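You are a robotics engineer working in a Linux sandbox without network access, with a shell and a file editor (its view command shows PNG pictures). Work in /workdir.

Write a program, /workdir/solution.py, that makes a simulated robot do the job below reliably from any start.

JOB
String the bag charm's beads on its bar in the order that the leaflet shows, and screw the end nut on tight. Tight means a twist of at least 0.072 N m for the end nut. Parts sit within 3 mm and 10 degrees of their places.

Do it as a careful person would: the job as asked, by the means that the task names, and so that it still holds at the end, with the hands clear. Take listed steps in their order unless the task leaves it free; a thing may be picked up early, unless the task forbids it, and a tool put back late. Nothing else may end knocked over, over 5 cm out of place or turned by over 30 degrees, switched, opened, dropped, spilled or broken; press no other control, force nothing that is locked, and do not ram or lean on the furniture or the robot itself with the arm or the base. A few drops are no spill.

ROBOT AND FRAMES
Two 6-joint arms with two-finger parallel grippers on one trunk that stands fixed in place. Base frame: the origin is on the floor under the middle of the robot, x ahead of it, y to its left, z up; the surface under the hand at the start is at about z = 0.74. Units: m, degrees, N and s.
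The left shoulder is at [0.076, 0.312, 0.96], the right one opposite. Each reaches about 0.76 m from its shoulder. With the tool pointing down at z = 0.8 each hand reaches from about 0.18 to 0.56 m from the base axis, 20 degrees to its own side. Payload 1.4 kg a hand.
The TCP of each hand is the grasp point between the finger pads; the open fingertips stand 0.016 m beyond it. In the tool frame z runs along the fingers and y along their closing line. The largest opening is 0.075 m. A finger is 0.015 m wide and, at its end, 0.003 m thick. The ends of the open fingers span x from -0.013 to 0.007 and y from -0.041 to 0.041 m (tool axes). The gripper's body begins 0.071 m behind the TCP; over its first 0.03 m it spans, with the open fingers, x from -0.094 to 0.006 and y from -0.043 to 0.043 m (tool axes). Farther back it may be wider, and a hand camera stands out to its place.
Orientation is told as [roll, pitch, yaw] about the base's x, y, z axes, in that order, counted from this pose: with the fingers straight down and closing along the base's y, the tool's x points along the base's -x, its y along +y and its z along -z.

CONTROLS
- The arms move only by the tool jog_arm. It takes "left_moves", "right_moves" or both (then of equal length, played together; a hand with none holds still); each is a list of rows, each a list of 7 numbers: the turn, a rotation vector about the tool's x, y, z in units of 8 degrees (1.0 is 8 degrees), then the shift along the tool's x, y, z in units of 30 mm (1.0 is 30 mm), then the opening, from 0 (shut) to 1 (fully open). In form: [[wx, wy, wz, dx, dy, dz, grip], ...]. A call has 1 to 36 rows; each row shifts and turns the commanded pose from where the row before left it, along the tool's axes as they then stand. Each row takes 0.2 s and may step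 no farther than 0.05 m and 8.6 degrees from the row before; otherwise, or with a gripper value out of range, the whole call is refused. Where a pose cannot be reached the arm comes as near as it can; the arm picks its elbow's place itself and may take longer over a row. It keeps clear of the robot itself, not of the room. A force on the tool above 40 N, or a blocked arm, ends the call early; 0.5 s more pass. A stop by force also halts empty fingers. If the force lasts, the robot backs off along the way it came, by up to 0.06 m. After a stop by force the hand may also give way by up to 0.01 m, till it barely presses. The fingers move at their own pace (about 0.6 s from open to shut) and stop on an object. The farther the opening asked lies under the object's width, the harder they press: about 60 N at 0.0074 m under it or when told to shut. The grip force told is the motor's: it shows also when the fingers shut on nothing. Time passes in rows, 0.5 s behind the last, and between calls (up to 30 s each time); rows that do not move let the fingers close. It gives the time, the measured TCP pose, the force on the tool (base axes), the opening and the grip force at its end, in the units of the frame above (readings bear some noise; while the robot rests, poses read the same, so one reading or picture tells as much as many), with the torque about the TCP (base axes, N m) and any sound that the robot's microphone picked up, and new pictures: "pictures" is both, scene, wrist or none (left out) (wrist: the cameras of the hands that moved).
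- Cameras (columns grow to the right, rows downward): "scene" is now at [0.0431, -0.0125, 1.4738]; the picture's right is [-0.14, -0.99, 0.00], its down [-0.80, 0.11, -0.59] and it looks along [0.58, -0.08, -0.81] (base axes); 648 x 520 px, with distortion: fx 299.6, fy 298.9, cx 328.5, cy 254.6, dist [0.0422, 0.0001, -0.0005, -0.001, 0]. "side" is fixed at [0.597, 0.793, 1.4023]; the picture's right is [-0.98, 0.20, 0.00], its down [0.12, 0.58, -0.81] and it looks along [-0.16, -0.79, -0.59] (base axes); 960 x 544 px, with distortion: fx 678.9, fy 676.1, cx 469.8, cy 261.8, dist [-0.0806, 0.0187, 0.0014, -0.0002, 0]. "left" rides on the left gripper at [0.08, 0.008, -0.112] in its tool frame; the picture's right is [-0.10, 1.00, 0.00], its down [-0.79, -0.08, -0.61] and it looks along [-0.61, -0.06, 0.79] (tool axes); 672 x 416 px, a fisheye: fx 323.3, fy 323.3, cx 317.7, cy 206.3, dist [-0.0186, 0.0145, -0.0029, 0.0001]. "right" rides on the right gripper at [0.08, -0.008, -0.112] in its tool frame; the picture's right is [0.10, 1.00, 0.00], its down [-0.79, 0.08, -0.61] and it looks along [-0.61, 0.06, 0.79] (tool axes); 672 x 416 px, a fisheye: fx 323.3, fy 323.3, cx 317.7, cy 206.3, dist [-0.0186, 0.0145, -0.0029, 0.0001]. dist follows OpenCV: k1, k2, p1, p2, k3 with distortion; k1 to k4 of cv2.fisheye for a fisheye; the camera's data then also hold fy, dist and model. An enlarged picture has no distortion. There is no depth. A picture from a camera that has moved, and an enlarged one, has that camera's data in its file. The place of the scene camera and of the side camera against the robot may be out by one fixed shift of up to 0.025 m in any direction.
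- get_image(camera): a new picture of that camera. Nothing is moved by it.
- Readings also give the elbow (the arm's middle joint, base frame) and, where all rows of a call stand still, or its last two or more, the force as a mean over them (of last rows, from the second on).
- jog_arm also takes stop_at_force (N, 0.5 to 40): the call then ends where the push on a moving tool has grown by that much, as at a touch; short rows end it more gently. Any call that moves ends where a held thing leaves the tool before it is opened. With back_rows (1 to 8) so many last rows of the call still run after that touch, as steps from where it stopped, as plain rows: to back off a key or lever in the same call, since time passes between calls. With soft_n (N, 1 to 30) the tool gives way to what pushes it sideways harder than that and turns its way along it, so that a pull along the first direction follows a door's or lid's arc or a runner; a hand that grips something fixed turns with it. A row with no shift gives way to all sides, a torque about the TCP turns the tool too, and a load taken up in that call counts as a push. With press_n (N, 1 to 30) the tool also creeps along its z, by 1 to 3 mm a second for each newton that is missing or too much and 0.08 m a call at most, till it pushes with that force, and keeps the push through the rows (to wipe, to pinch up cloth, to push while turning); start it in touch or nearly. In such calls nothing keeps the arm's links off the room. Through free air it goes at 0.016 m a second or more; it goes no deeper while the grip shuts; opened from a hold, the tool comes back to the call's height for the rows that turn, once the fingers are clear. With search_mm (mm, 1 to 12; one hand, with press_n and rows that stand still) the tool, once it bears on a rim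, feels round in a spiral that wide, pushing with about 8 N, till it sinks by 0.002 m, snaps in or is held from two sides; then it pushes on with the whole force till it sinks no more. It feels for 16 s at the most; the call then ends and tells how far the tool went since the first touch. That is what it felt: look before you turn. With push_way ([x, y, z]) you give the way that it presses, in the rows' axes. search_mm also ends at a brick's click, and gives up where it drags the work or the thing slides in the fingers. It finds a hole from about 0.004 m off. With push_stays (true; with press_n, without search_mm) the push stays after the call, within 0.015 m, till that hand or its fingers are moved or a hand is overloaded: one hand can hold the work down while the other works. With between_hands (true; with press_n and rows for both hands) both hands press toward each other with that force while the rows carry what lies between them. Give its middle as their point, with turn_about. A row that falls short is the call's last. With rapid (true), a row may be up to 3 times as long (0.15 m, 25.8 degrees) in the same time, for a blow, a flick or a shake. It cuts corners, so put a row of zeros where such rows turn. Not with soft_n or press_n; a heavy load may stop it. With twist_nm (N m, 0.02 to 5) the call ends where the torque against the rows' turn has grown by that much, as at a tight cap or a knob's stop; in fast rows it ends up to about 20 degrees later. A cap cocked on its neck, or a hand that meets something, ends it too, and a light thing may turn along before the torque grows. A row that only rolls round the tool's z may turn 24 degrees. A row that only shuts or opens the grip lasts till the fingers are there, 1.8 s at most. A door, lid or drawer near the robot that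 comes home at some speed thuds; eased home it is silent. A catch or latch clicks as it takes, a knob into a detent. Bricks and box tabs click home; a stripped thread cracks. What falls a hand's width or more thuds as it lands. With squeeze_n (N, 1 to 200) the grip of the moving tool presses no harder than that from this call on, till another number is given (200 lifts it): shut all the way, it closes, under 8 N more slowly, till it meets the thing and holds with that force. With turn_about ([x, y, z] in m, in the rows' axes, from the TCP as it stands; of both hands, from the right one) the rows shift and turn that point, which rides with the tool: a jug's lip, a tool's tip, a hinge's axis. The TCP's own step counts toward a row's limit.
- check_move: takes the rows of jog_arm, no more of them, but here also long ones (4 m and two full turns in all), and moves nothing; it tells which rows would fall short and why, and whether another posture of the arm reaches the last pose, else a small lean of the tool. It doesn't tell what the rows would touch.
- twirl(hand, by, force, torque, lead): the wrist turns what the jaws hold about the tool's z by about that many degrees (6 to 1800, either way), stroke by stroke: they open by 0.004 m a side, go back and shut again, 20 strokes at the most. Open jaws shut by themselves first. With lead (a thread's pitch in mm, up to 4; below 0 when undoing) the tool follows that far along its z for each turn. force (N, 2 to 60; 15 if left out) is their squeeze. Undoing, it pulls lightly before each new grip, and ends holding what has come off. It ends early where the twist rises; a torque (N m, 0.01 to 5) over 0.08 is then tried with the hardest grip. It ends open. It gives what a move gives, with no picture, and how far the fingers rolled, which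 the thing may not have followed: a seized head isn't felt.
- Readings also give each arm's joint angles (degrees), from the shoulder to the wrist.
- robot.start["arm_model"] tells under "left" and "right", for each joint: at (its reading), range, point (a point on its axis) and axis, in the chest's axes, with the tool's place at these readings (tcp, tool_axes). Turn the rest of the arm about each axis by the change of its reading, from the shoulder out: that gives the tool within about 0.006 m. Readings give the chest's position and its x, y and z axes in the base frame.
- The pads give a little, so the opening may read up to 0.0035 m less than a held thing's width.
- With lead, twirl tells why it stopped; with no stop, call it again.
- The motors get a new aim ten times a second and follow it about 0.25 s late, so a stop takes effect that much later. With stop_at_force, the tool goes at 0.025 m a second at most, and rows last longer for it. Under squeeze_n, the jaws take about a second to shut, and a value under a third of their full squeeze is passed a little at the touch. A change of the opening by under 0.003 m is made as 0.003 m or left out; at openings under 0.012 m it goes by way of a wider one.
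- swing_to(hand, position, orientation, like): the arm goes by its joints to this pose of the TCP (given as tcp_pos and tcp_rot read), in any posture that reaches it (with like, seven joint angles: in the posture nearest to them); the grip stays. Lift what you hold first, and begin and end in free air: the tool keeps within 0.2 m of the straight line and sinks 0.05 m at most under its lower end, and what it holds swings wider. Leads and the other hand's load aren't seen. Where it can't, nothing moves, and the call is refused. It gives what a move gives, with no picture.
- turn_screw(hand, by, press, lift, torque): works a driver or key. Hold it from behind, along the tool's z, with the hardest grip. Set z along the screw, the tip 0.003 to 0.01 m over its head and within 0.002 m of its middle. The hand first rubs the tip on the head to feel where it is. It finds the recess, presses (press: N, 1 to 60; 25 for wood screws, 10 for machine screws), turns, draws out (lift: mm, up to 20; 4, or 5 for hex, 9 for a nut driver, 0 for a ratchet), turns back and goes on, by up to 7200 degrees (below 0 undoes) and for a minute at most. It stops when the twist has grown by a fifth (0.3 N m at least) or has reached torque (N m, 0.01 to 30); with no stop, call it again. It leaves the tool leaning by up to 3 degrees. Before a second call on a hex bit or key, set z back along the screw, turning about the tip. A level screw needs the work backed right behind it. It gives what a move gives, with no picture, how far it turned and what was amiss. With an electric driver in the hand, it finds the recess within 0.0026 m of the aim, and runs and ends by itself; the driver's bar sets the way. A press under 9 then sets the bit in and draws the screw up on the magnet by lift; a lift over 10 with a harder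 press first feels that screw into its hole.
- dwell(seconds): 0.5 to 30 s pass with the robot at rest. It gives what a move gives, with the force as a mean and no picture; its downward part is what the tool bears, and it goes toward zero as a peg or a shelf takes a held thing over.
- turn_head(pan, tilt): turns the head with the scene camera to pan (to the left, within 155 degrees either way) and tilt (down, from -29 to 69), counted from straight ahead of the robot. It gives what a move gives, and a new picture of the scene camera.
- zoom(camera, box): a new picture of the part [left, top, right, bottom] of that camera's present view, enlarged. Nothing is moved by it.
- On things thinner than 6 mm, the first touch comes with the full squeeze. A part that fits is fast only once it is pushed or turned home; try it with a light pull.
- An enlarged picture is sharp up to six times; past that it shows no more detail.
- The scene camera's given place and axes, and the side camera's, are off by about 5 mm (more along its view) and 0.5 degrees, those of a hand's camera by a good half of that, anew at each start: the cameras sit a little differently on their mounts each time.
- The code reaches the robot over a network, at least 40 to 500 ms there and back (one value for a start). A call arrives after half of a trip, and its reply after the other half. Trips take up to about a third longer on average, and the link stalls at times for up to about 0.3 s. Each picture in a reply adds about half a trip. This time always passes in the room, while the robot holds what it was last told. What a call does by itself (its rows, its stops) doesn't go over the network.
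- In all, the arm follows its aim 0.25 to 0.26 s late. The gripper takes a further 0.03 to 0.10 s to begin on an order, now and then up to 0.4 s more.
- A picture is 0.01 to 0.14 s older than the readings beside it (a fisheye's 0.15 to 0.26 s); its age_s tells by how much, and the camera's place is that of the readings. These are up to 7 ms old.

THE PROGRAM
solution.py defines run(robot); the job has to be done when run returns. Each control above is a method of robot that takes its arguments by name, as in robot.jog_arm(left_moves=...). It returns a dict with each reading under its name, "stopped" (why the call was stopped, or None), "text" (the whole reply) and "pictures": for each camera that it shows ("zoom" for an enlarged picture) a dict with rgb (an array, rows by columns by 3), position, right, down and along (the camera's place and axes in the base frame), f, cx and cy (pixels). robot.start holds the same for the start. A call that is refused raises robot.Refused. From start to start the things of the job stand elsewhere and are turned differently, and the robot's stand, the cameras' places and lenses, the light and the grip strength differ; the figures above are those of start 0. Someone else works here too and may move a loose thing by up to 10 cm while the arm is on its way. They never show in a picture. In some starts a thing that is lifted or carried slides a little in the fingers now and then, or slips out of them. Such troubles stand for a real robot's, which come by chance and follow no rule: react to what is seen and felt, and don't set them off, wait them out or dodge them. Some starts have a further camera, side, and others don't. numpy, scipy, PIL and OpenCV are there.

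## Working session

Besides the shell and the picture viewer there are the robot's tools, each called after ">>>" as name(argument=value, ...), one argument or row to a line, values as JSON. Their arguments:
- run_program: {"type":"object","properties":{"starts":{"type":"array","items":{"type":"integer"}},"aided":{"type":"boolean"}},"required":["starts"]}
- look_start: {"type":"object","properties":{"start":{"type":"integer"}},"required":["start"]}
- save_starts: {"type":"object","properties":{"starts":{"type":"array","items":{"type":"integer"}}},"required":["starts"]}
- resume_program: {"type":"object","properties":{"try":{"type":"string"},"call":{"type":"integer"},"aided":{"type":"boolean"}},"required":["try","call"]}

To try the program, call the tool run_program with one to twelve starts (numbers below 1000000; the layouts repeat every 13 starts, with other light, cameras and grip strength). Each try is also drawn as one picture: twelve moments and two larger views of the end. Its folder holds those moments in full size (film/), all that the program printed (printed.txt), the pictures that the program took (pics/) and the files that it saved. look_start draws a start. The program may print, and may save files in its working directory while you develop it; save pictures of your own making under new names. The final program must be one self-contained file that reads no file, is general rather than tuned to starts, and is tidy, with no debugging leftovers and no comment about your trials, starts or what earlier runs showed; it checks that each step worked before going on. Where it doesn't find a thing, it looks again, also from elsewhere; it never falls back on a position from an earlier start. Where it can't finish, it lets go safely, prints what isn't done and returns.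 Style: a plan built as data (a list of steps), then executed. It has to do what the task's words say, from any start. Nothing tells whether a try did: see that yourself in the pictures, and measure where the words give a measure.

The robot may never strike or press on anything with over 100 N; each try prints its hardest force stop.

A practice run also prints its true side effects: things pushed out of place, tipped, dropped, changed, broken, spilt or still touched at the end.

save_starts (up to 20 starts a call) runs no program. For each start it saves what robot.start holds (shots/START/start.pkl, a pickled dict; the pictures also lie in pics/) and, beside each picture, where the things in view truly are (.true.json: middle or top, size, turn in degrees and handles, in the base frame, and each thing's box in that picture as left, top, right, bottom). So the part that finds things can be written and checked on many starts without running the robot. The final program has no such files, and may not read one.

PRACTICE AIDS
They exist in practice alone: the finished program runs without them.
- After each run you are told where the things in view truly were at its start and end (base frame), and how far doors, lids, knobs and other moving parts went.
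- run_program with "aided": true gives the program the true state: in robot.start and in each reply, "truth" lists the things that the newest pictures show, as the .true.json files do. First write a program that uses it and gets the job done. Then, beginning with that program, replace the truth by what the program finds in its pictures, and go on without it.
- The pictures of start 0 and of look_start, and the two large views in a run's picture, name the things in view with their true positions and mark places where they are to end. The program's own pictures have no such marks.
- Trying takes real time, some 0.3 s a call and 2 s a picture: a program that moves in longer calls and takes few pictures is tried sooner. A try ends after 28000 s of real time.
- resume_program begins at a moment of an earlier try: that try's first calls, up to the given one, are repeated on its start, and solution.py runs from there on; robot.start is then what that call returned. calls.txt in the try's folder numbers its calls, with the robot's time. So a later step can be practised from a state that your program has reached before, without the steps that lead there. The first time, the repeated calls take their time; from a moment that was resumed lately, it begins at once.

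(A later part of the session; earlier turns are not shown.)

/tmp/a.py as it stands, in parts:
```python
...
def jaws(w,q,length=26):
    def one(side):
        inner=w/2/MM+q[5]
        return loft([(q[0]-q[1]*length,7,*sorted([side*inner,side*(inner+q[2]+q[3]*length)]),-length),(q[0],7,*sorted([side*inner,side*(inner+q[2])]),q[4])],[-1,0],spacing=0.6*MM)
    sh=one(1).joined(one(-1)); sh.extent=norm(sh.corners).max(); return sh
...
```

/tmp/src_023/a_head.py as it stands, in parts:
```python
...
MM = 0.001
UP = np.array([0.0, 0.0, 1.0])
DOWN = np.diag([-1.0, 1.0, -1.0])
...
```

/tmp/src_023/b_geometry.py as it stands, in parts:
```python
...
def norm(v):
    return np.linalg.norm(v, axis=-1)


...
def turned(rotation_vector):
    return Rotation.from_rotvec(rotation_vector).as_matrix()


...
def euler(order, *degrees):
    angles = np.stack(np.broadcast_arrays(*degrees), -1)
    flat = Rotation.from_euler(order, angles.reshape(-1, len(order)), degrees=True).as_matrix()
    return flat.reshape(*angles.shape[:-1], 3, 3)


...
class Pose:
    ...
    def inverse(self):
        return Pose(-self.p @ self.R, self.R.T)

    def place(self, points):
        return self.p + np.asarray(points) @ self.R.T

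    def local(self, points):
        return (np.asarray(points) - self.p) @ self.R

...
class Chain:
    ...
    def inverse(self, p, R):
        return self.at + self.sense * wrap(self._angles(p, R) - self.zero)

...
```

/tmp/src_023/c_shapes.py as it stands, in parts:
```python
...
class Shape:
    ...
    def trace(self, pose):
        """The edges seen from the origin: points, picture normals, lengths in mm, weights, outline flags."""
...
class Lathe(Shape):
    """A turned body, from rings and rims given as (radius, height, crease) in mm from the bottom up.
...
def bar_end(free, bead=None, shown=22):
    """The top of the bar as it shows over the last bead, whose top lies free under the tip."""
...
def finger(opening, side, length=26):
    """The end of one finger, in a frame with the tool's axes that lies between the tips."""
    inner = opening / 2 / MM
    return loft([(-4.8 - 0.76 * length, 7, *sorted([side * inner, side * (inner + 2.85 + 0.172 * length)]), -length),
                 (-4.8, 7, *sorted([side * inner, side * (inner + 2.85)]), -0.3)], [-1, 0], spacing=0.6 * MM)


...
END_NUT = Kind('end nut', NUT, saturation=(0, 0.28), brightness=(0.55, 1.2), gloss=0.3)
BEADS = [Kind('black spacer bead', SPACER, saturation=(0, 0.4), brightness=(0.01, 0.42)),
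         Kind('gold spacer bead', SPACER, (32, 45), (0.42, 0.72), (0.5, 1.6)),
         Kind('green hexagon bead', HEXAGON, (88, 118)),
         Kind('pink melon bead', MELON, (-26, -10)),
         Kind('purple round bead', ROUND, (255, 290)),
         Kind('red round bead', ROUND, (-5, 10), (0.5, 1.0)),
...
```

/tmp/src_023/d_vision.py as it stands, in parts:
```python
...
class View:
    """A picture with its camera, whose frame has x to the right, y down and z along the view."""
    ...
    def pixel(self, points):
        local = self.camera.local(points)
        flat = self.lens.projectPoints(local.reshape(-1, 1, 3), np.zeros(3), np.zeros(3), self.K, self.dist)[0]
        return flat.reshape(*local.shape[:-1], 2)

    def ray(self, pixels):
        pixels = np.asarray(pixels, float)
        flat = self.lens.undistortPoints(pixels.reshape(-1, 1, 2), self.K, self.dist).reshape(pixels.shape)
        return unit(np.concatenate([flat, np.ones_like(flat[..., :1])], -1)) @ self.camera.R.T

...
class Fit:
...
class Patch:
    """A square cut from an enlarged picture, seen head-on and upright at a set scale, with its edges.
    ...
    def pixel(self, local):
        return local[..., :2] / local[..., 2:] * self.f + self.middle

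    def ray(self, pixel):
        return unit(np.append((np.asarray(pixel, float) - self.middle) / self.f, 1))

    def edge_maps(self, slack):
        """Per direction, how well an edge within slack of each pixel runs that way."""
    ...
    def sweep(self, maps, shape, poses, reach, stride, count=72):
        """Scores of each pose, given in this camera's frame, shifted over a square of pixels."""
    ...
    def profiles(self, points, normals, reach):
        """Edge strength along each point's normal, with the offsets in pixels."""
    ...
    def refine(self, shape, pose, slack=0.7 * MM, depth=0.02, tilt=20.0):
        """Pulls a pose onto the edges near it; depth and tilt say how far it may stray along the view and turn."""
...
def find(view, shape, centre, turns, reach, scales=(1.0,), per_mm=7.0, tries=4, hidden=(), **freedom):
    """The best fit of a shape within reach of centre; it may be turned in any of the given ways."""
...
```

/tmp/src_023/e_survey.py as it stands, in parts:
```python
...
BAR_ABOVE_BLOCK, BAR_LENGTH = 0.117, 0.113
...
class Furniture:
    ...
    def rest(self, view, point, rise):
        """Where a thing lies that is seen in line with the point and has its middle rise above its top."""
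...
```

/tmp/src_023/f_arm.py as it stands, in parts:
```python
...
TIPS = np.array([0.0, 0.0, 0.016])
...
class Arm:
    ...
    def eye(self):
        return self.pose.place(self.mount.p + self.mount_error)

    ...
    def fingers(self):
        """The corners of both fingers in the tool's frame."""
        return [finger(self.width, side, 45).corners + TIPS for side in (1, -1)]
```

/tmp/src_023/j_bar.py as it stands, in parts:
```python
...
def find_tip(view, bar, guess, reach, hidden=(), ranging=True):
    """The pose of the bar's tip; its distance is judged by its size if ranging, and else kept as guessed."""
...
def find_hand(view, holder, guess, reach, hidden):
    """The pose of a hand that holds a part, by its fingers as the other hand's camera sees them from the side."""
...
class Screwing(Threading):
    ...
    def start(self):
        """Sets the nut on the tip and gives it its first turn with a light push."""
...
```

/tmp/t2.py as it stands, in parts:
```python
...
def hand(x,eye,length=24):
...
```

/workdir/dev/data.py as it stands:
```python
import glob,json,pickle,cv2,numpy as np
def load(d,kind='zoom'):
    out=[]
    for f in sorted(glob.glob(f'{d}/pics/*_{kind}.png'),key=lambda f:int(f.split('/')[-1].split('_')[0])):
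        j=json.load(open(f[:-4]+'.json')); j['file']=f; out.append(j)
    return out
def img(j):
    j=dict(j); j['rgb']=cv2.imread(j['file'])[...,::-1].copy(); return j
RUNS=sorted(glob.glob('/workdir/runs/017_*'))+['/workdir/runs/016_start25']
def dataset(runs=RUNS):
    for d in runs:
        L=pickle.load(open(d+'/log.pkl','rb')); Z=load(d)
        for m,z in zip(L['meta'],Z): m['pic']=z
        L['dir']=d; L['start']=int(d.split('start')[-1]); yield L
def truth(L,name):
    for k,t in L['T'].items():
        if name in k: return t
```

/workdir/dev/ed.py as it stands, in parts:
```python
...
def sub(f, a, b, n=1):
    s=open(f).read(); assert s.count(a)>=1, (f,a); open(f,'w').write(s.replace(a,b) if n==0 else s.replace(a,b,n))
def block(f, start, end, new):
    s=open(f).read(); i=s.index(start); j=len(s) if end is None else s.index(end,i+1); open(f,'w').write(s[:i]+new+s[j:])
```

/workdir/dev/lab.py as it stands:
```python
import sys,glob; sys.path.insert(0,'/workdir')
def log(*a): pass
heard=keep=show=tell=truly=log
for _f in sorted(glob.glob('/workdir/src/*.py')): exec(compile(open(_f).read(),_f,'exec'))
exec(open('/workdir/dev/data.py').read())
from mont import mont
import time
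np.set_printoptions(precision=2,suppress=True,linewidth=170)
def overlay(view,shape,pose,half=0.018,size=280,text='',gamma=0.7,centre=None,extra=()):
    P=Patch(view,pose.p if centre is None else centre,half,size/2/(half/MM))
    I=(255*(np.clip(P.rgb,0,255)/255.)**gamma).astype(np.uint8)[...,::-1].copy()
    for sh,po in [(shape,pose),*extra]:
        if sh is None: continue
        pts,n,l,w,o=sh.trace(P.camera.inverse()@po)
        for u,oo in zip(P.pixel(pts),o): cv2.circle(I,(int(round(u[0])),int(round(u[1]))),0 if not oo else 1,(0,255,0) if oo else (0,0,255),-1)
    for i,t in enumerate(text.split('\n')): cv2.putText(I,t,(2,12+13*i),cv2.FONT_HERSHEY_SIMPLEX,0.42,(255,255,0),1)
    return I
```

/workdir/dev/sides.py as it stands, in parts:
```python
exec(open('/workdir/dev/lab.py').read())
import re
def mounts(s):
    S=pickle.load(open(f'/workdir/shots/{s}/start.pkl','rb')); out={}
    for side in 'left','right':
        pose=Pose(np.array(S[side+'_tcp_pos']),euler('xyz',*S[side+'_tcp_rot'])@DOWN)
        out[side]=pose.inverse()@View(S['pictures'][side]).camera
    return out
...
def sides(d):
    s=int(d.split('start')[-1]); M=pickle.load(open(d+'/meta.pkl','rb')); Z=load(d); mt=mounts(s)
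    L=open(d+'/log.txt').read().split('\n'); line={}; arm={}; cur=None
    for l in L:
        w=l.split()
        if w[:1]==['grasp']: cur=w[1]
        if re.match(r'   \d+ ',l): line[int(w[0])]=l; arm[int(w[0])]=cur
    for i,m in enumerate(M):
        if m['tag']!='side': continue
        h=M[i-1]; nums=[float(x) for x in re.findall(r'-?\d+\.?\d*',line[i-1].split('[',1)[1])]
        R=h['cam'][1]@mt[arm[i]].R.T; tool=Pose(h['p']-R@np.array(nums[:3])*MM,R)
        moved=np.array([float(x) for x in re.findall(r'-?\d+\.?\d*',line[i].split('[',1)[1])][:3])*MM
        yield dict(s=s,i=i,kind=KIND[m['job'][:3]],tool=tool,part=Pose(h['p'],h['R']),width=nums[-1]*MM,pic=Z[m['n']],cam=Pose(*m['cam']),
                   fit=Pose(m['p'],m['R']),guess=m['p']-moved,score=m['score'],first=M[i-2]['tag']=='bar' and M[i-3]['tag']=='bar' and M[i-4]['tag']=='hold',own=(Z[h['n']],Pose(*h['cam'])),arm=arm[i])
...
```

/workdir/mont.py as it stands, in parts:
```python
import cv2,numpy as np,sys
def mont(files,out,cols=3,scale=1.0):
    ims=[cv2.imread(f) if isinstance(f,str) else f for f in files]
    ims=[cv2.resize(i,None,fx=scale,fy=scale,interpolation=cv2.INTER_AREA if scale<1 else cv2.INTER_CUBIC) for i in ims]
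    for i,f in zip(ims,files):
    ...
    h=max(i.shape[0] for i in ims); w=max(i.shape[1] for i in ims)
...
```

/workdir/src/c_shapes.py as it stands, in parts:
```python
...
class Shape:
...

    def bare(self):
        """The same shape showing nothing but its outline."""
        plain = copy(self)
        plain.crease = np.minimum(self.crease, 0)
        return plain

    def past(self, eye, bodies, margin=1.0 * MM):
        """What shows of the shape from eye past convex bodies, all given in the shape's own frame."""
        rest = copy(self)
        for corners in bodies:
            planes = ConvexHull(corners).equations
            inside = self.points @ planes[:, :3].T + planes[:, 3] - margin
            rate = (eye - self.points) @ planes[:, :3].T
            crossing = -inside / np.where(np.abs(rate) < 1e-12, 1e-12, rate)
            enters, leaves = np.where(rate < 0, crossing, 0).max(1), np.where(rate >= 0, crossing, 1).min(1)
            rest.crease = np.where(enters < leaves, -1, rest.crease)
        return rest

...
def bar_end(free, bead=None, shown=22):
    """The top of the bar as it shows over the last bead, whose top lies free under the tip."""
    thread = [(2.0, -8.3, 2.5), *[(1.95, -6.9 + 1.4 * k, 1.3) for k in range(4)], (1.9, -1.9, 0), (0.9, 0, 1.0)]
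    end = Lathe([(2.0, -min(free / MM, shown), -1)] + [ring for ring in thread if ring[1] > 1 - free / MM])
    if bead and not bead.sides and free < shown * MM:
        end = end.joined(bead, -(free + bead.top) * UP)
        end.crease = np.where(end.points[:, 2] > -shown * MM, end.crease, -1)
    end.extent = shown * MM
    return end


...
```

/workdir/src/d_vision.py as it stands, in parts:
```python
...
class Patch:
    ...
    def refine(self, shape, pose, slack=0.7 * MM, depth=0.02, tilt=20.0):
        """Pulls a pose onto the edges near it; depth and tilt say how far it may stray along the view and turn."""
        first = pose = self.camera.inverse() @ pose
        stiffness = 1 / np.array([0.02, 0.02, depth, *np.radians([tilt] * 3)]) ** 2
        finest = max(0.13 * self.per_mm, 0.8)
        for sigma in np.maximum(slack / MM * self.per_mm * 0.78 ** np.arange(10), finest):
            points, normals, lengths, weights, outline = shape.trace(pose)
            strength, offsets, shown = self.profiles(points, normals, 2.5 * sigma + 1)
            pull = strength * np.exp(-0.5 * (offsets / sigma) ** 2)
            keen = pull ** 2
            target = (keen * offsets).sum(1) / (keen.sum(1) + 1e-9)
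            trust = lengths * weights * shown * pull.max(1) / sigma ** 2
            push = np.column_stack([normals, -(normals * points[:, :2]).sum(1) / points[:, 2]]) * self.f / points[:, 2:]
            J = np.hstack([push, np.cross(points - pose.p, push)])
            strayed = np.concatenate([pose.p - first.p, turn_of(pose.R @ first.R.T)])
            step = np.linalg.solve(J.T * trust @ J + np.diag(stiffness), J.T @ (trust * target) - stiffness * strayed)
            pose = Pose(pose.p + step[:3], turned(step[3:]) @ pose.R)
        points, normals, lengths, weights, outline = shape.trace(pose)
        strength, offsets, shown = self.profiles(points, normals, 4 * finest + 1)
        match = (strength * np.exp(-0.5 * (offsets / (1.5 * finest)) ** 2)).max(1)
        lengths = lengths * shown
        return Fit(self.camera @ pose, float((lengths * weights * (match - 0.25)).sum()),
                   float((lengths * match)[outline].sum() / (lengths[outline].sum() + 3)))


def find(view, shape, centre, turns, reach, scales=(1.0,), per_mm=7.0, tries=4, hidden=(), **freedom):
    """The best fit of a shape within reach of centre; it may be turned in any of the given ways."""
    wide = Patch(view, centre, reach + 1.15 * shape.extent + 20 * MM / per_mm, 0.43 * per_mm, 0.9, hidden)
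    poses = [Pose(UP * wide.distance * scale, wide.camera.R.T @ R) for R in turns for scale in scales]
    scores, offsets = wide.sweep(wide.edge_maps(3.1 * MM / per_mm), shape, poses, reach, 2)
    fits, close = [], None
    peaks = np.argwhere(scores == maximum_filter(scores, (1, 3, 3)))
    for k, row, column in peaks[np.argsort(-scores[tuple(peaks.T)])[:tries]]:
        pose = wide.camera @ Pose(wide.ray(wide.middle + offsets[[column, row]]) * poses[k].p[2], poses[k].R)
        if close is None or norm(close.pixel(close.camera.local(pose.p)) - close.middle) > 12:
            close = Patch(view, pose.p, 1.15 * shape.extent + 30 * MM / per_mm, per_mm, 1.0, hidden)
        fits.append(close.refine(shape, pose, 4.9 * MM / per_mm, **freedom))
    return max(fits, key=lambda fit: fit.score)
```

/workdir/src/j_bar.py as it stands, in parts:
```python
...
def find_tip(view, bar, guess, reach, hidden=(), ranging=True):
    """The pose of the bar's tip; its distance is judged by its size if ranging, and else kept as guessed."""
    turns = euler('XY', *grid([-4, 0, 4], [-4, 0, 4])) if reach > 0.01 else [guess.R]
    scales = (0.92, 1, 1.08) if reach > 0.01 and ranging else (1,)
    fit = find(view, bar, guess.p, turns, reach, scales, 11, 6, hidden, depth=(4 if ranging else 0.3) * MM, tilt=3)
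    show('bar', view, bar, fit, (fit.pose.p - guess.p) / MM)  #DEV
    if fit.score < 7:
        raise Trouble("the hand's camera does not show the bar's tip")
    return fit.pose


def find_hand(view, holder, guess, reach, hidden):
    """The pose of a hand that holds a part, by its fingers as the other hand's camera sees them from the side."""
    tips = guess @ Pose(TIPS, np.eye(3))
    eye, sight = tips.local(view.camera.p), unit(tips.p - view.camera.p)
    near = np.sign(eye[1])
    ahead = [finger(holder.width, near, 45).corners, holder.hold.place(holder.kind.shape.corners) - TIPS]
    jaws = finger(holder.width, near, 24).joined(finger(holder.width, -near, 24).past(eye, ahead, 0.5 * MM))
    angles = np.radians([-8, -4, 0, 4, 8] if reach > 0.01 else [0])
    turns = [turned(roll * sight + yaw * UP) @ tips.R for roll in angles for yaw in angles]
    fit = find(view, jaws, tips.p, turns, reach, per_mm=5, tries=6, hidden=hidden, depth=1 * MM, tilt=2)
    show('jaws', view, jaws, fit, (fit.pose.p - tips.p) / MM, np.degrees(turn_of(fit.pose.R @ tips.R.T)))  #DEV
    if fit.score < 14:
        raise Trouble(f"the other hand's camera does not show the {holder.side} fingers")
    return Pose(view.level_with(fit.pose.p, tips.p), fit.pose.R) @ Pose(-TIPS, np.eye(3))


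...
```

View /tmp/m1.png

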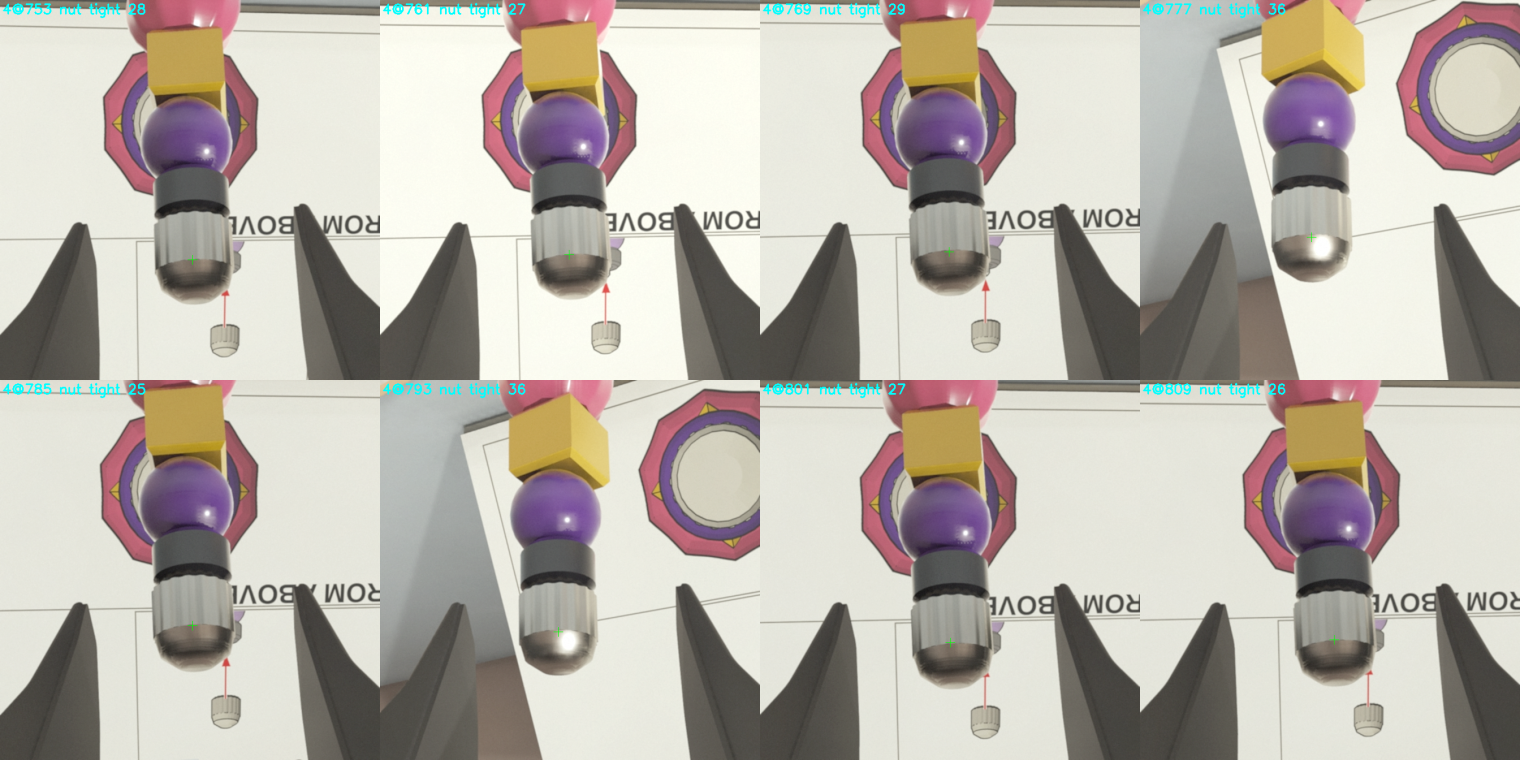

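```bash
cd /workdir && rm -rf /tmp/src_023 && cp -r src /tmp/src_023 && cat dev/ed.py && python - <<'E'
exec(open('/workdir/dev/ed.py').read())
sub('c_shapes','''    def bare(self):''','''    def only(self, showing):
        part = copy(self)
        part.crease = np.where(showing, self.crease, -1)
        return part

    def bare(self):''')
sub('c_shapes','''        rest = copy(self)
        for corners in bodies:''','''        rest = self
        for corners in bodies:''')
sub('c_shapes','''            rest.crease = np.where(enters < leaves, -1, rest.crease)
''','''            rest = rest.only(enters >= leaves)
''')
sub('c_shapes','''        end.crease = np.where(end.points[:, 2] > -shown * MM, end.crease, -1)
''','''        end = end.only(end.points[:, 2] > -shown * MM)
''')
sub('c_shapes','''PINS = ''','''OVER_TIP = Lathe([(2.0, 1.5, -1), (2.0, 11.0, -1)])
PINS = ''')
sub('d_vision','''            pose = Pose(pose.p + step[:3], turned(step[3:]) @ pose.R)
        points, normals, lengths, weights, outline = shape.trace(pose)
        strength, offsets, shown = self.profiles(points, normals, 4 * finest + 1)
        match = (strength * np.exp(-0.5 * (offsets / (1.5 * finest)) ** 2)).max(1)
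        lengths = lengths * shown
        return Fit(self.camera @ pose, float((lengths * weights * (match - 0.25)).sum()),
''','''            pose = Pose(pose.p + step[:3], turned(step[3:]) @ pose.R)
        return self.rate(shape, self.camera @ pose, finest)

    def rate(self, shape, pose, slack):
        """How well a shape's edges show within slack pixels: in mm beyond chance, and as a share of its outline."""
        points, normals, lengths, weights, outline = shape.trace(self.camera.inverse() @ pose)
        strength, offsets, shown = self.profiles(points, normals, 4 * slack + 1)
        match = (strength * np.exp(-0.5 * (offsets / (1.5 * slack)) ** 2)).max(1)
        lengths = lengths * shown
        return Fit(pose, float((lengths * weights * (match - 0.25)).sum()),
''')
block('d_vision','def find(view, shape',None,'''def find(view, shape, centre, turns, reach, scales=(1.0,), per_mm=7.0, tries=4, hidden=(), beyond=None, **freedom):
    """The best fit of a shape within reach of centre; it may be turned in any of the given ways.

    For the end of a long thing, beyond holds the edges that would show if the thing went on; they count against a fit.
    """
    wide = Patch(view, centre, reach + 1.15 * shape.extent + 20 * MM / per_mm, 0.43 * per_mm, 0.9, hidden)
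    poses = [Pose(UP * wide.distance * scale, wide.camera.R.T @ R) for R in turns for scale in scales]
    maps = wide.edge_maps(3.1 * MM / per_mm)
    scores, offsets = wide.sweep(maps, shape, poses, reach, 2)
    if beyond:
        scores -= np.maximum(wide.sweep(maps, beyond, poses, reach, 2, 24)[0], 0)
    fits, close = [], None
    peaks = np.argwhere(scores == maximum_filter(scores, (1, 3, 3)))
    for k, row, column in peaks[np.argsort(-scores[tuple(peaks.T)])[:tries]]:
        pose = wide.camera @ Pose(wide.ray(wide.middle + offsets[[column, row]]) * poses[k].p[2], poses[k].R)
        if close is None or norm(close.pixel(close.camera.local(pose.p)) - close.middle) > 12:
            close = Patch(view, pose.p, 1.15 * shape.extent + 30 * MM / per_mm, per_mm, 1.0, hidden)
        fits.append(close.refine(shape, pose, 4.9 * MM / per_mm, **freedom))
        if beyond:
            fits[-1].score -= max(close.rate(beyond, fits[-1].pose, 0.25 * per_mm).score, 0)
    return max(fits, key=lambda fit: fit.score)
''')
sub('j_bar','''    fit = find(view, bar, guess.p, turns, reach, scales, 11, 6, hidden, depth=(4 if ranging else 0.3) * MM, tilt=3)
''','''    fit = find(view, bar, guess.p, turns, reach, scales, 11, 6, hidden, OVER_TIP, depth=(4 if ranging else 0.3) * MM,
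               tilt=3)
''')
sub('j_bar','''    angles = np.radians([-8''','''    beyond = copy(jaws)
    beyond.points = jaws.points + [0, 0, 0.016]
    beyond = beyond.only((beyond.points[:, 0] > 6.9 * MM) & (np.abs(beyond.points[:, 2] - 9 * MM) < 6 * MM))
    angles = np.radians([-8''')
sub('j_bar','''per_mm=5, tries=6, hidden=hidden, depth=1 * MM, tilt=2)''','''(1,), 5, 6, hidden, beyond, depth=1 * MM, tilt=2)''')
E
cat > dev/wide.py <<'E'
exec(open('/workdir/dev/lab.py').read())
import re
from types import SimpleNamespace as NS
def mounts(s):
    S=pickle.load(open(f'/workdir/shots/{s}/start.pkl','rb')); out={}
    for side in 'left','right':
        pose=Pose(np.array(S[side+'_tcp_pos']),euler('xyz',*S[side+'_tcp_rot'])@DOWN)
        out[side]=pose.inverse()@View(S['pictures'][side]).camera
    return out
KIND={k.name[:3]:k for k in BEADS}; KIND['nut']=END_NUT
ORDER=[KIND[k] for k in 'gol tea whi pin yel pur bla nut'.split()]
def cases(d):
    s=int(d.split('start')[-1]); M=pickle.load(open(d+'/meta.pkl','rb')); Z=load(d); mt=mounts(s)
    L=open(d+'/log.txt').read().split('\n'); line={}; arm={}; cur=None
    for l in L:
        w=l.split()
        if w[:1]==['grasp']: cur=w[1]
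        if re.match(r'   \d+ ',l): line[int(w[0])]=l; arm[int(w[0])]=cur
    nums=lambda i:np.array([float(x) for x in re.findall(r'-?\d+\.?\d*',line[i].split('[',1)[1])])
    for i,m in enumerate(M[:-1]):
        if m['tag']=='jaws' and M[i-1]['tag']=='bar' and M[i-2]['tag']=='hold':
            h=M[i-2]; n=nums(i-2); R=h['cam'][1]@mt[arm[i]].R.T; kind=KIND[m['job'][:3]]
            holder=NS(width=n[-1]*MM,hold=Pose(n[:3]*MM,R.T@h['R']),kind=kind,side=arm[i])
            holder.fingers=lambda holder=holder:[finger(holder.width,side,45).corners+TIPS for side in (1,-1)]
            n=nums(i); tips=Pose(m['p']-n[:3]*MM,turned(-np.radians(n[3:6]))@m['R'])
            strung=ORDER[:ORDER.index(kind)]; free=BAR_LENGTH-sum(2*k.shape.top for k in strung)
            yield NS(s=s,i=i,holder=holder,guess=tips@Pose(-TIPS,np.eye(3)),view=lambda m=m:View(img(Z[m['n']]),Pose(*m['cam'])),old=m,nxt=M[i+1],free=free,
                     bar=bar_end(free,strung[-1].shape if strung else None),tipview=lambda m=M[i+1]:View(img(Z[m['n']]),Pose(*m['cam'])),tipguess=M[i+1]['p']-nums(i+1)[:3]*MM if M[i+1]['tag']=='bar' else None)
C=[c for d in sorted(glob.glob('/workdir/runs/023_*')) for c in cases(d)]
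E
cat > /tmp/w1.py <<'E'
exec(open('/workdir/dev/wide.py').read())
from multiprocessing import Pool
def one(k):
    global show
    c=C[k]; got=[]
    show=lambda tag,view,shape,fit,*m: got.append(fit)
    try: hand=find_hand(c.view(),c.holder,c.guess,0.042,[])
    except Trouble: hand=None
    s=f"{c.s}@{c.i} {c.holder.kind.name[:3]} jaws {c.old['score']:.0f}->{got[0].score:.0f} d{norm(got[0].pose.p-c.old['p'])/MM:.1f}"
    if hand and c.tipguess is not None:
        hid=[(hand@c.holder.hold).place(c.holder.kind.shape.corners),*map(hand.place,c.holder.fingers())]
        try: find_tip(c.tipview(),c.bar,Pose(c.tipguess+hand.place(TIPS)-c.old['p'],np.eye(3)),0.014,hid,c.free<0.012)
        except Trouble: pass
        s+=f" tip {c.nxt['score']:.0f}->{got[1].score:.0f} d{norm(got[1].pose.p-c.nxt['p'])/MM:.1f} {(got[1].pose.p-c.tipguess-hand.place(TIPS)+c.old['p'])/MM}"
    return s
np.set_printoptions(precision=0)
with Pool(8) as p: R=p.map(one,range(len(C)))
for a,b in zip(R[::2],R[1::2]+['']): print(f'{a:72s}| {b}')
E
nproc; OMP_NUM_THREADS=1 python /tmp/w1.py
```

```text
import re
def sub(f, a, b, n=1):
    s=open(f).read(); assert s.count(a)>=1, (f,a); open(f,'w').write(s.replace(a,b) if n==0 else s.replace(a,b,n))
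def block(f, start, end, new):
    s=open(f).read(); i=s.index(start); j=len(s) if end is None else s.index(end,i+1); open(f,'w').write(s[:i]+new+s[j:])
2
0@9 gol jaws 48->46 d0.2 tip 14->14 d0.8 [ 1. -0. -0.]                  | 0@42 tea jaws 55->51 d0.7 tip 29->31 d0.6 [ 0.  0. -1.]
0@78 whi jaws 47->51 d0.4 tip 32->32 d0.1 [ 1.  0. -1.]                 | 0@113 pin jaws 47->46 d0.1 tip 14->15 d0.9 [ 2. -1.  0.]
0@143 yel jaws 42->42 d0.2 tip 11->12 d0.3 [1. 0. 2.]                   | 0@195 pur jaws 45->47 d0.1 tip 15->15 d0.2 [ 2. -0.  2.]
0@221 bla jaws 49->49 d0.1 tip 30->30 d0.1 [-2. -1.  2.]                | 0@257 end jaws 44->44 d0.1 tip 42->42 d0.2 [-0.  0.  2.]
0@270 end jaws 43->43 d0.3 tip 49->49 d0.0 [-1. -0.  2.]                | 1@8 gol jaws 44->44 d0.0 tip 18->18 d0.2 [-0.  1.  3.]
1@38 tea jaws 39->40 d0.1 tip 21->21 d1.1 [-1.  1.  3.]                 | 1@91 whi jaws 36->36 d0.0 tip 18->17 d0.2 [-2.  1.  5.]
1@117 pin jaws 32->32 d0.1 tip 14->22 d4.0 [-2.  1.  1.]                | 1@145 yel jaws 38->38 d1.1 tip 19->14 d5.4 [-0. -1. -3.]
1@176 pur jaws 40->41 d0.0 tip 22->22 d0.6 [0. 0. 3.]                   | 1@207 bla jaws 43->44 d0.0 tip 27->28 d0.2 [ 2. -0.  1.]
1@253 end jaws 26->25 d0.6 tip 23->23 d0.0 [-2.  1.  1.]                | 1@266 end jaws 26->27 d0.1 tip 24->24 d0.2 [-2.  0.  2.]
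10@9 gol jaws 52->52 d0.0 tip 17->16 d0.7 [ 5. -2. -2.]                 | 10@35 tea jaws 55->56 d0.1 tip 13->13 d0.5 [  3.  -4. -10.]
10@72 tea jaws 44->36 d0.8 tip 24->21 d0.8 [ 4.  1. -0.]                | 12@9 gol jaws 46->47 d3.5 tip 28->30 d1.6 [ 7.  1. -1.]
12@51 tea jaws 43->40 d2.0 tip 18->18 d1.3 [0. 0. 1.]                   | 12@82 whi jaws 47->47 d0.1 tip 33->33 d0.5 [ 7.  1. -1.]
12@112 pin jaws 47->47 d0.0 tip 18->17 d1.4 [-1.  2.  4.]               | 12@152 yel jaws 45->44 d0.2 tip 31->31 d0.1 [6. 1. 0.]
12@178 pur jaws 44->45 d0.2 tip 32->31 d0.7 [ 7.  1. -0.]               | 12@210 bla jaws 44->43 d0.2 tip 27->28 d0.5 [ 7.  1. -1.]
12@247 end jaws 38->38 d0.0 tip 41->41 d0.1 [3. 2. 3.]                  | 12@260 end jaws 42->42 d0.1 tip 36->36 d0.1 [3. 2. 3.]
4@20 gol jaws 44->44 d0.3 tip 24->23 d0.5 [-1.  2.  3.]                 | 4@59 tea jaws 38->38 d0.1 tip 4->5 d2.5 [ 9. -8. 13.]
4@72 tea jaws 41->41 d0.3 tip 25->26 d0.1 [-0.  1.  1.]                 | 4@106 whi jaws 41->42 d0.2 tip 24->25 d0.6 [ 1. -1.  1.]
4@131 pin jaws 43->37 d41.0 tip 22->6 d53.9 [ 10. -10.  10.]            | 4@181 yel jaws 37->36 d0.0 tip 10->9 d0.0 [  8. -10.  -1.]
4@270 yel jaws 36->37 d0.0 tip 28->29 d0.8 [0. 1. 2.]                   | 4@309 pur jaws 43->44 d0.2 tip 26->26 d0.3 [ 3. -1.  2.]
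4@502 pur jaws 42->41 d0.1 tip 24->25 d0.2 [-1.  2.  3.]                | 4@539 bla jaws 46->46 d0.1 tip 25->25 d0.1 [ 1. -0.  1.]
4@595 end jaws 45->45 d0.1 tip 36->35 d0.1 [-0.  6.  0.]                | 4@608 end jaws 46->46 d0.0 tip 34->34 d0.2 [ 1.  6. -0.]
5@7 gol jaws 47->48 d0.1 tip 18->18 d0.1 [-3.  2.  5.]                  | 5@48 tea jaws 43->46 d0.0 tip 25->25 d0.8 [-5. -2.  4.]
5@83 whi jaws 46->45 d0.2 tip 25->24 d1.0 [0. 0. 0.]                    | 5@128 pin jaws 39->39 d0.1 tip 20->19 d0.2 [-1.  2.  6.]
5@174 yel jaws 41->41 d0.1 tip 20->20 d0.1 [-3.  2.  6.]                | 5@227 pur jaws 40->40 d0.1 tip 17->16 d0.4 [0. 1. 6.]
5@258 bla jaws 45->44 d0.3 tip 28->28 d0.1 [-0. -1.  3.]                | 5@294 end jaws 37->38 d0.2 tip 32->33 d0.3 [-5.  5.  1.]
5@307 end jaws 37->37 d0.0 tip 30->32 d0.2 [-4.  4.  1.]                | 5@368 end jaws 44->43 d0.1 tip 34->33 d0.3 [-6.  5.  2.]
5@381 end jaws 45->44 d0.2 tip 32->31 d0.1 [-6.  5.  2.]                | 6@8 gol jaws 46->48 d1.9 tip 21->21 d0.4 [ 6. -3. -2.]
6@43 tea jaws 51->54 d0.3 tip 32->32 d0.2 [ 2.  0. -0.]                 | 6@78 whi jaws 45->47 d0.1 tip 30->30 d0.1 [-2. -1.  3.]
6@115 pin jaws 44->46 d0.1 tip 19->20 d0.4 [11. -5. -6.]                | 6@167 yel jaws 44->44 d0.1 tip 29->29 d0.8 [ 2.  1. -1.]
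6@213 pur jaws 44->45 d1.6 tip 19->19 d0.4 [ 8. -3. -2.]                | 6@259 bla jaws 48->47 d0.5 tip 22->21 d0.3 [ 2. -0.  2.]
6@297 end jaws 41->40 d0.1 tip 37->38 d0.1 [ 3. -1.  1.]                | 6@310 end jaws 40->36 d39.1 tip 37->-3 d52.3 [ 4.  5. 14.]
9@7 gol jaws 47->47 d0.0 tip 14->15 d0.0 [-3.  2.  4.]                  | 9@59 tea jaws 33->32 d0.2 tip 24->23 d0.0 [ 2. -2. 11.]
9@79 tea jaws 41->41 d2.1 tip 13->13 d0.5 [-2.  2.  5.]                 | 9@106 whi jaws 32->38 d1.2 tip 30->30 d0.1 [-7. -2.  3.]
9@146 pin jaws 44->45 d0.1 tip 13->13 d0.2 [-1.  1.  5.]                | 9@211 yel jaws 48->46 d1.3 tip 10->10 d0.3 [-5.  3.  5.]
9@263 pur jaws 41->41 d2.2 tip 12->11 d0.5 [-3.  2.  4.]                | 9@302 bla jaws 29->37 d3.2 tip 25->26 d0.2 [-4. -2.  4.]
9@343 end jaws 43->42 d0.1 tip 38->37 d0.0 [-9.  8.  2.]                | 9@356 end jaws 47->47 d0.1 tip 37->37 d0.1 [-9.  7.  1.]Traceback (most recent call last):
  File "<stdin>", line 2, in <module>
  File "<string>", line 3, in sub
FileNotFoundError: [Errno 2] No such file or directory: 'c_shapes'
```

```bash
cd /workdir && cat > dev/ed.py <<'E'
import re
def _p(f): return f if '/' in f else f'/workdir/src/{f}.py'
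def sub(f, a, b, n=1):
    f=_p(f); s=open(f).read(); assert s.count(a)>=1, (f,a); open(f,'w').write(s.replace(a,b) if n==0 else s.replace(a,b,n))
def block(f, start, end, new):
    f=_p(f); s=open(f).read(); i=s.index(start); j=len(s) if end is None else s.index(end,i+1); open(f,'w').write(s[:i]+new+s[j:])
E
python - <<'E'
exec(open('/workdir/dev/ed.py').read())
sub('c_shapes','''    def bare(self):''','''    def only(self, showing):
        part = copy(self)
        part.crease = np.where(showing, self.crease, -1)
        return part

    def bare(self):''')
sub('c_shapes','''        rest = copy(self)
        for corners in bodies:''','''        rest = self
        for corners in bodies:''')
sub('c_shapes','''            rest.crease = np.where(enters < leaves, -1, rest.crease)
''','''            rest = rest.only(enters >= leaves)
''')
sub('c_shapes','''        end.crease = np.where(end.points[:, 2] > -shown * MM, end.crease, -1)
''','''        end = end.only(end.points[:, 2] > -shown * MM)
''')
sub('c_shapes','''PINS = ''','''OVER_TIP = Lathe([(2.0, 1.5, -1), (2.0, 11.0, -1)])
PINS = ''')
sub('d_vision','''            pose = Pose(pose.p + step[:3], turned(step[3:]) @ pose.R)
        points, normals, lengths, weights, outline = shape.trace(pose)
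        strength, offsets, shown = self.profiles(points, normals, 4 * finest + 1)
        match = (strength * np.exp(-0.5 * (offsets / (1.5 * finest)) ** 2)).max(1)
        lengths = lengths * shown
        return Fit(self.camera @ pose, float((lengths * weights * (match - 0.25)).sum()),
''','''            pose = Pose(pose.p + step[:3], turned(step[3:]) @ pose.R)
        return self.rate(shape, self.camera @ pose, finest)

    def rate(self, shape, pose, slack):
        """How well a shape's edges show within slack pixels: in mm beyond chance, and as a share of its outline."""
        points, normals, lengths, weights, outline = shape.trace(self.camera.inverse() @ pose)
        strength, offsets, shown = self.profiles(points, normals, 4 * slack + 1)
        match = (strength * np.exp(-0.5 * (offsets / (1.5 * slack)) ** 2)).max(1)
        lengths = lengths * shown
        return Fit(pose, float((lengths * weights * (match - 0.25)).sum()),
''')
block('d_vision','def find(view, shape',None,'''def find(view, shape, centre, turns, reach, scales=(1.0,), per_mm=7.0, tries=4, hidden=(), beyond=None, **freedom):
    """The best fit of a shape within reach of centre; it may be turned in any of the given ways.

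    For the end of a long thing, beyond holds the edges that would show if the thing went on; they count against a fit.
    """
    wide = Patch(view, centre, reach + 1.15 * shape.extent + 20 * MM / per_mm, 0.43 * per_mm, 0.9, hidden)
    poses = [Pose(UP * wide.distance * scale, wide.camera.R.T @ R) for R in turns for scale in scales]
    maps = wide.edge_maps(3.1 * MM / per_mm)
    scores, offsets = wide.sweep(maps, shape, poses, reach, 2)
    if beyond:
        scores -= np.maximum(wide.sweep(maps, beyond, poses, reach, 2, 24)[0], 0)
    fits, close = [], None
    peaks = np.argwhere(scores == maximum_filter(scores, (1, 3, 3)))
    for k, row, column in peaks[np.argsort(-scores[tuple(peaks.T)])[:tries]]:
        pose = wide.camera @ Pose(wide.ray(wide.middle + offsets[[column, row]]) * poses[k].p[2], poses[k].R)
        if close is None or norm(close.pixel(close.camera.local(pose.p)) - close.middle) > 12:
            close = Patch(view, pose.p, 1.15 * shape.extent + 30 * MM / per_mm, per_mm, 1.0, hidden)
        fits.append(close.refine(shape, pose, 4.9 * MM / per_mm, **freedom))
        if beyond:
            fits[-1].score -= max(close.rate(beyond, fits[-1].pose, 0.25 * per_mm).score, 0)
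    return max(fits, key=lambda fit: fit.score)
''')
sub('j_bar','''    fit = find(view, bar, guess.p, turns, reach, scales, 11, 6, hidden, depth=(4 if ranging else 0.3) * MM, tilt=3)
''','''    fit = find(view, bar, guess.p, turns, reach, scales, 11, 6, hidden, OVER_TIP, depth=(4 if ranging else 0.3) * MM,
               tilt=3)
''')
sub('j_bar','''    angles = np.radians([-8''','''    beyond = copy(jaws)
    beyond.points = jaws.points + [0, 0, 0.016]
    beyond = beyond.only((beyond.points[:, 0] > 6.9 * MM) & (np.abs(beyond.points[:, 2] - 9 * MM) < 6 * MM))
    angles = np.radians([-8''')
sub('j_bar','''per_mm=5, tries=6, hidden=hidden, depth=1 * MM, tilt=2)''','''(1,), 5, 6, hidden, beyond, depth=1 * MM, tilt=2)''')
E
sed -i 's/with Pool(8)/with Pool(2)/; s/^for a,b in zip.*/R=[r for r in R if re.search(r"d([2-9]|[1-9][0-9])\\.",r) or r.split()[0] in "4@59 4@181 10@35 9@59 6@115".split()]; print(len(R)); print("\\n".join(R))/' /tmp/w1.py; time OMP_NUM_THREADS=1 python /tmp/w1.py
```

```text
14
1@117 pin jaws 32->32 d0.1 tip 14->22 d4.0 [-2.  1.  1.]
1@145 yel jaws 38->38 d1.1 tip 19->14 d5.4 [-0. -1. -3.]
10@35 tea jaws 55->56 d0.1 tip 13->13 d6.9 [ 4. -3. -3.]
12@9 gol jaws 46->47 d3.5 tip 28->30 d1.6 [ 7.  1. -1.]
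12@51 tea jaws 43->40 d2.0 tip 18->18 d1.3 [0. 0. 1.]
4@59 tea jaws 38->38 d0.1 tip 4->4 d0.1 [ 7. -6. 13.]
4@131 pin jaws 43->37 d41.0 tip 22->6 d53.9 [ 10. -10.  10.]
4@181 yel jaws 37->36 d0.0 tip 10->9 d0.0 [  8. -10.  -1.]
6@115 pin jaws 44->46 d0.1 tip 19->20 d0.4 [11. -5. -6.]
6@310 end jaws 40->36 d39.1 tip 37->-3 d52.3 [ 4.  5. 14.]
9@59 tea jaws 33->32 d0.2 tip 24->23 d0.0 [ 2. -2. 11.]
9@79 tea jaws 41->41 d2.1 tip 13->13 d0.5 [-2.  2.  5.]
9@263 pur jaws 41->41 d2.2 tip 12->11 d0.5 [-3.  2.  4.]
9@302 bla jaws 29->37 d3.2 tip 25->26 d0.2 [-4. -2.  4.]
real	0m21.116s
user	0m39.616s
sys	0m1.500s
```

```bash
cd /workdir && cat > /tmp/w2.py <<'E'
exec(open('/workdir/dev/wide.py').read())
out=[]
for key in sys.argv[1:]:
    c=next(c for c in C if f'{c.s}@{c.i}'==key); got=[]
    show=lambda tag,view,shape,fit,*m: got.append((view,shape,fit))
    hand=find_hand(c.view(),c.holder,c.guess,0.042,[])
    hid=[(hand@c.holder.hold).place(c.holder.kind.shape.corners),*map(hand.place,c.holder.fingers())]
    try: find_tip(c.tipview(),c.bar,Pose(c.tipguess+hand.place(TIPS)-c.old['p'],np.eye(3)),0.014,hid,c.free<0.012)
    except Trouble: pass
    v,sh,f=got[0]
    if f.score<40: out.append(overlay(v,sh,f.pose,0.045,380,f'{key} {f.score:.0f}',0.5))
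    else: v,sh,f=got[1]; out.append(overlay(v,sh,f.pose,0.02,380,f'{key} {f.score:.0f}',1.0))
mont(out,'/tmp/m1.png',4,1)
E
python /tmp/w2.py 4@59 4@131 4@181 6@310 10@35 6@115 1@117 9@59
```

```text
(no output)
```

View /tmp/m1.png

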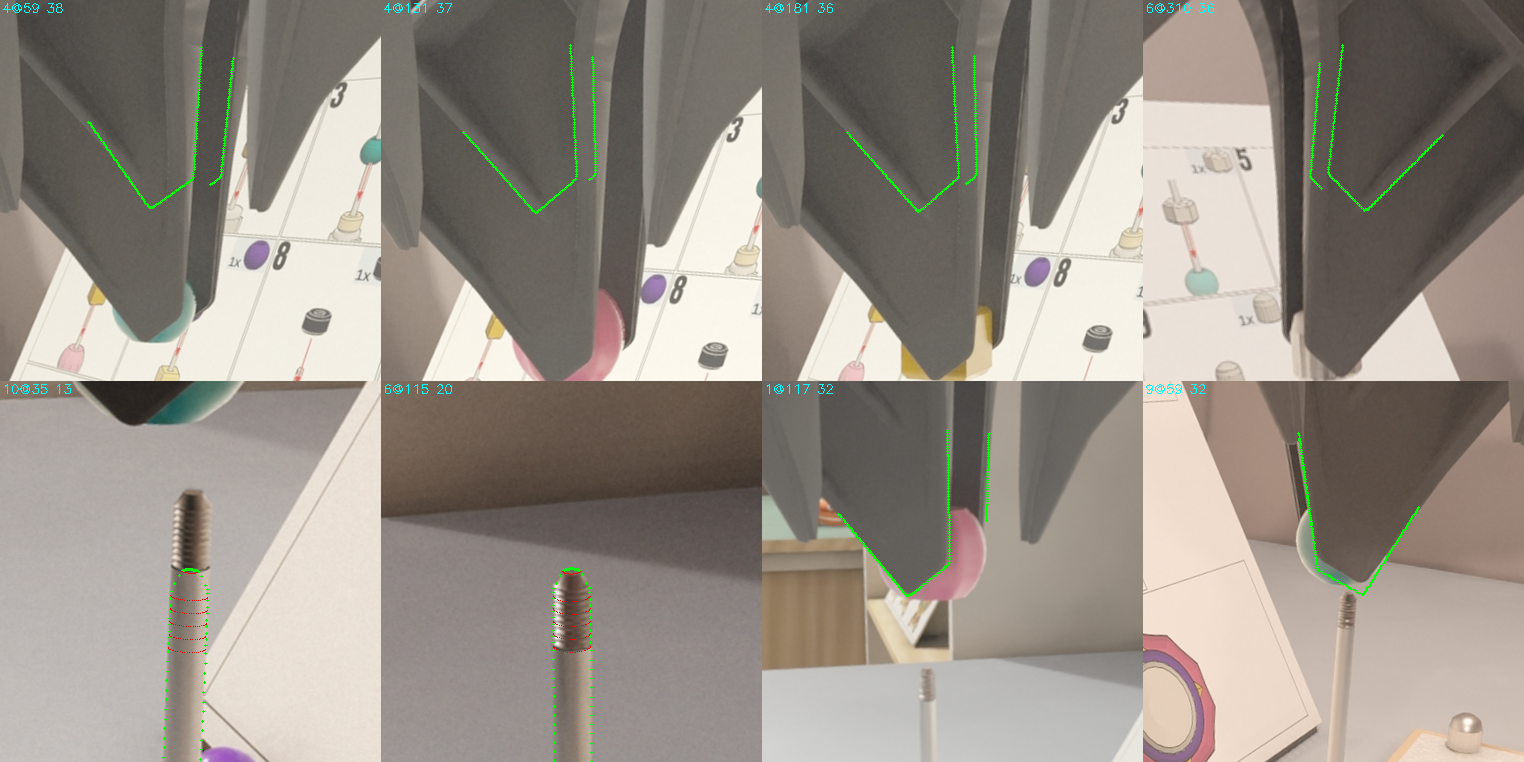

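```bash
cd /workdir && cat > /tmp/w3.py <<'E'
exec(open('/workdir/dev/wide.py').read())
out=[]
for key in sys.argv[1:]:
    c=next(c for c in C if f'{c.s}@{c.i}'==key); v=c.tipview(); print(key)
    for dz in range(-12,16,2):
        p=c.nxt['p']+dz*MM*c.nxt['R'][:,2]; P=Patch(v,p,0.028,11.,1.0); f=P.refine(c.bar,Pose(p,c.nxt['R']),0.45*MM,depth=0.3*MM,tilt=3)
        W=Patch(v,p,0.03,4.7,0.9); maps=W.edge_maps(0.28*MM); pose=W.camera.inverse()@f.pose
        a=W.sweep(maps,c.bar,[pose],0.0005,2)[0].max(); b=W.sweep(maps,OVER_TIP,[pose],0.0005,2)[0].max()
        print(f"  {dz}: z {(f.pose.p-c.nxt['p'])[2]/MM:.1f} {f.score:.0f} ghost {P.rate(OVER_TIP,f.pose,2.7).score:.0f} coarse {a:.0f} {b:.0f}",end=' |' if dz%6 else '\n')
    print()
E
python /tmp/w3.py 10@35 0@143 9@211
```

```text
10@35
  -12: z -12.5 10 ghost 9 coarse 11 8
  -10: z -10.5 10 ghost 9 coarse 10 7 |  -8: z -8.0 10 ghost 10 coarse 11 8 |  -6: z -6.2 11 ghost 9 coarse 10 8
  -4: z -4.3 11 ghost 10 coarse 10 7 |  -2: z -1.9 13 ghost 7 coarse 12 6 |  0: z -0.3 12 ghost 5 coarse 12 5
  2: z 1.3 12 ghost 3 coarse 11 4 |  4: z 3.4 11 ghost -1 coarse 9 2 |  6: z 6.3 12 ghost -2 coarse 11 -0
  8: z 7.7 11 ghost -3 coarse 11 -1 |  10: z 10.5 15 ghost -3 coarse 10 -2 |  12: z 12.0 13 ghost -3 coarse 9 -2
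  14: z 13.5 12 ghost -4 coarse 8 -2 |
0@143
  -12: z -11.1 -4 ghost -1 coarse 4 6
  -10: z -9.1 -3 ghost -2 coarse 4 3 |  -8: z -7.6 -2 ghost -2 coarse 4 4 |  -6: z -5.6 1 ghost -2 coarse 6 1
  -4: z -4.1 1 ghost -3 coarse 6 -0 |  -2: z -1.5 4 ghost -4 coarse 7 -2 |  0: z -0.0 12 ghost -3 coarse 11 -2
  2: z 2.0 -1 ghost -3 coarse 5 -3 |  4: z 3.9 -1 ghost -3 coarse 3 -3 |  6: z 5.9 -4 ghost -3 coarse 2 -3
  8: z 7.8 -5 ghost -3 coarse 2 -3 |  10: z 9.4 -6 ghost -3 coarse 5 -2 |  12: z 12.0 -8 ghost -2 coarse 2 -2
  14: z 13.6 -2 ghost -2 coarse 5 -2 |
9@211
  -12: z -10.4 9 ghost -2 coarse 10 4
  -10: z -8.8 10 ghost -2 coarse 9 3 |  -8: z -7.6 9 ghost -1 coarse 10 2 |  -6: z -5.6 11 ghost -4 coarse 9 -1
  -4: z -3.9 9 ghost -4 coarse 10 -2 |  -2: z -1.8 6 ghost -4 coarse 12 -2 |  0: z 0.0 10 ghost -4 coarse 13 -1
  2: z 2.2 4 ghost -3 coarse 6 1 |  4: z 4.0 1 ghost -2 coarse 7 2 |  6: z 6.3 -3 ghost -4 coarse 5 -1
  8: z 8.3 -3 ghost -4 coarse 6 -2 |  10: z 9.8 -8 ghost -4 coarse 3 -2 |  12: z 11.5 -6 ghost 1 coarse 4 2
  14: z 14.3 -4 ghost -2 coarse 2 -1 |
```

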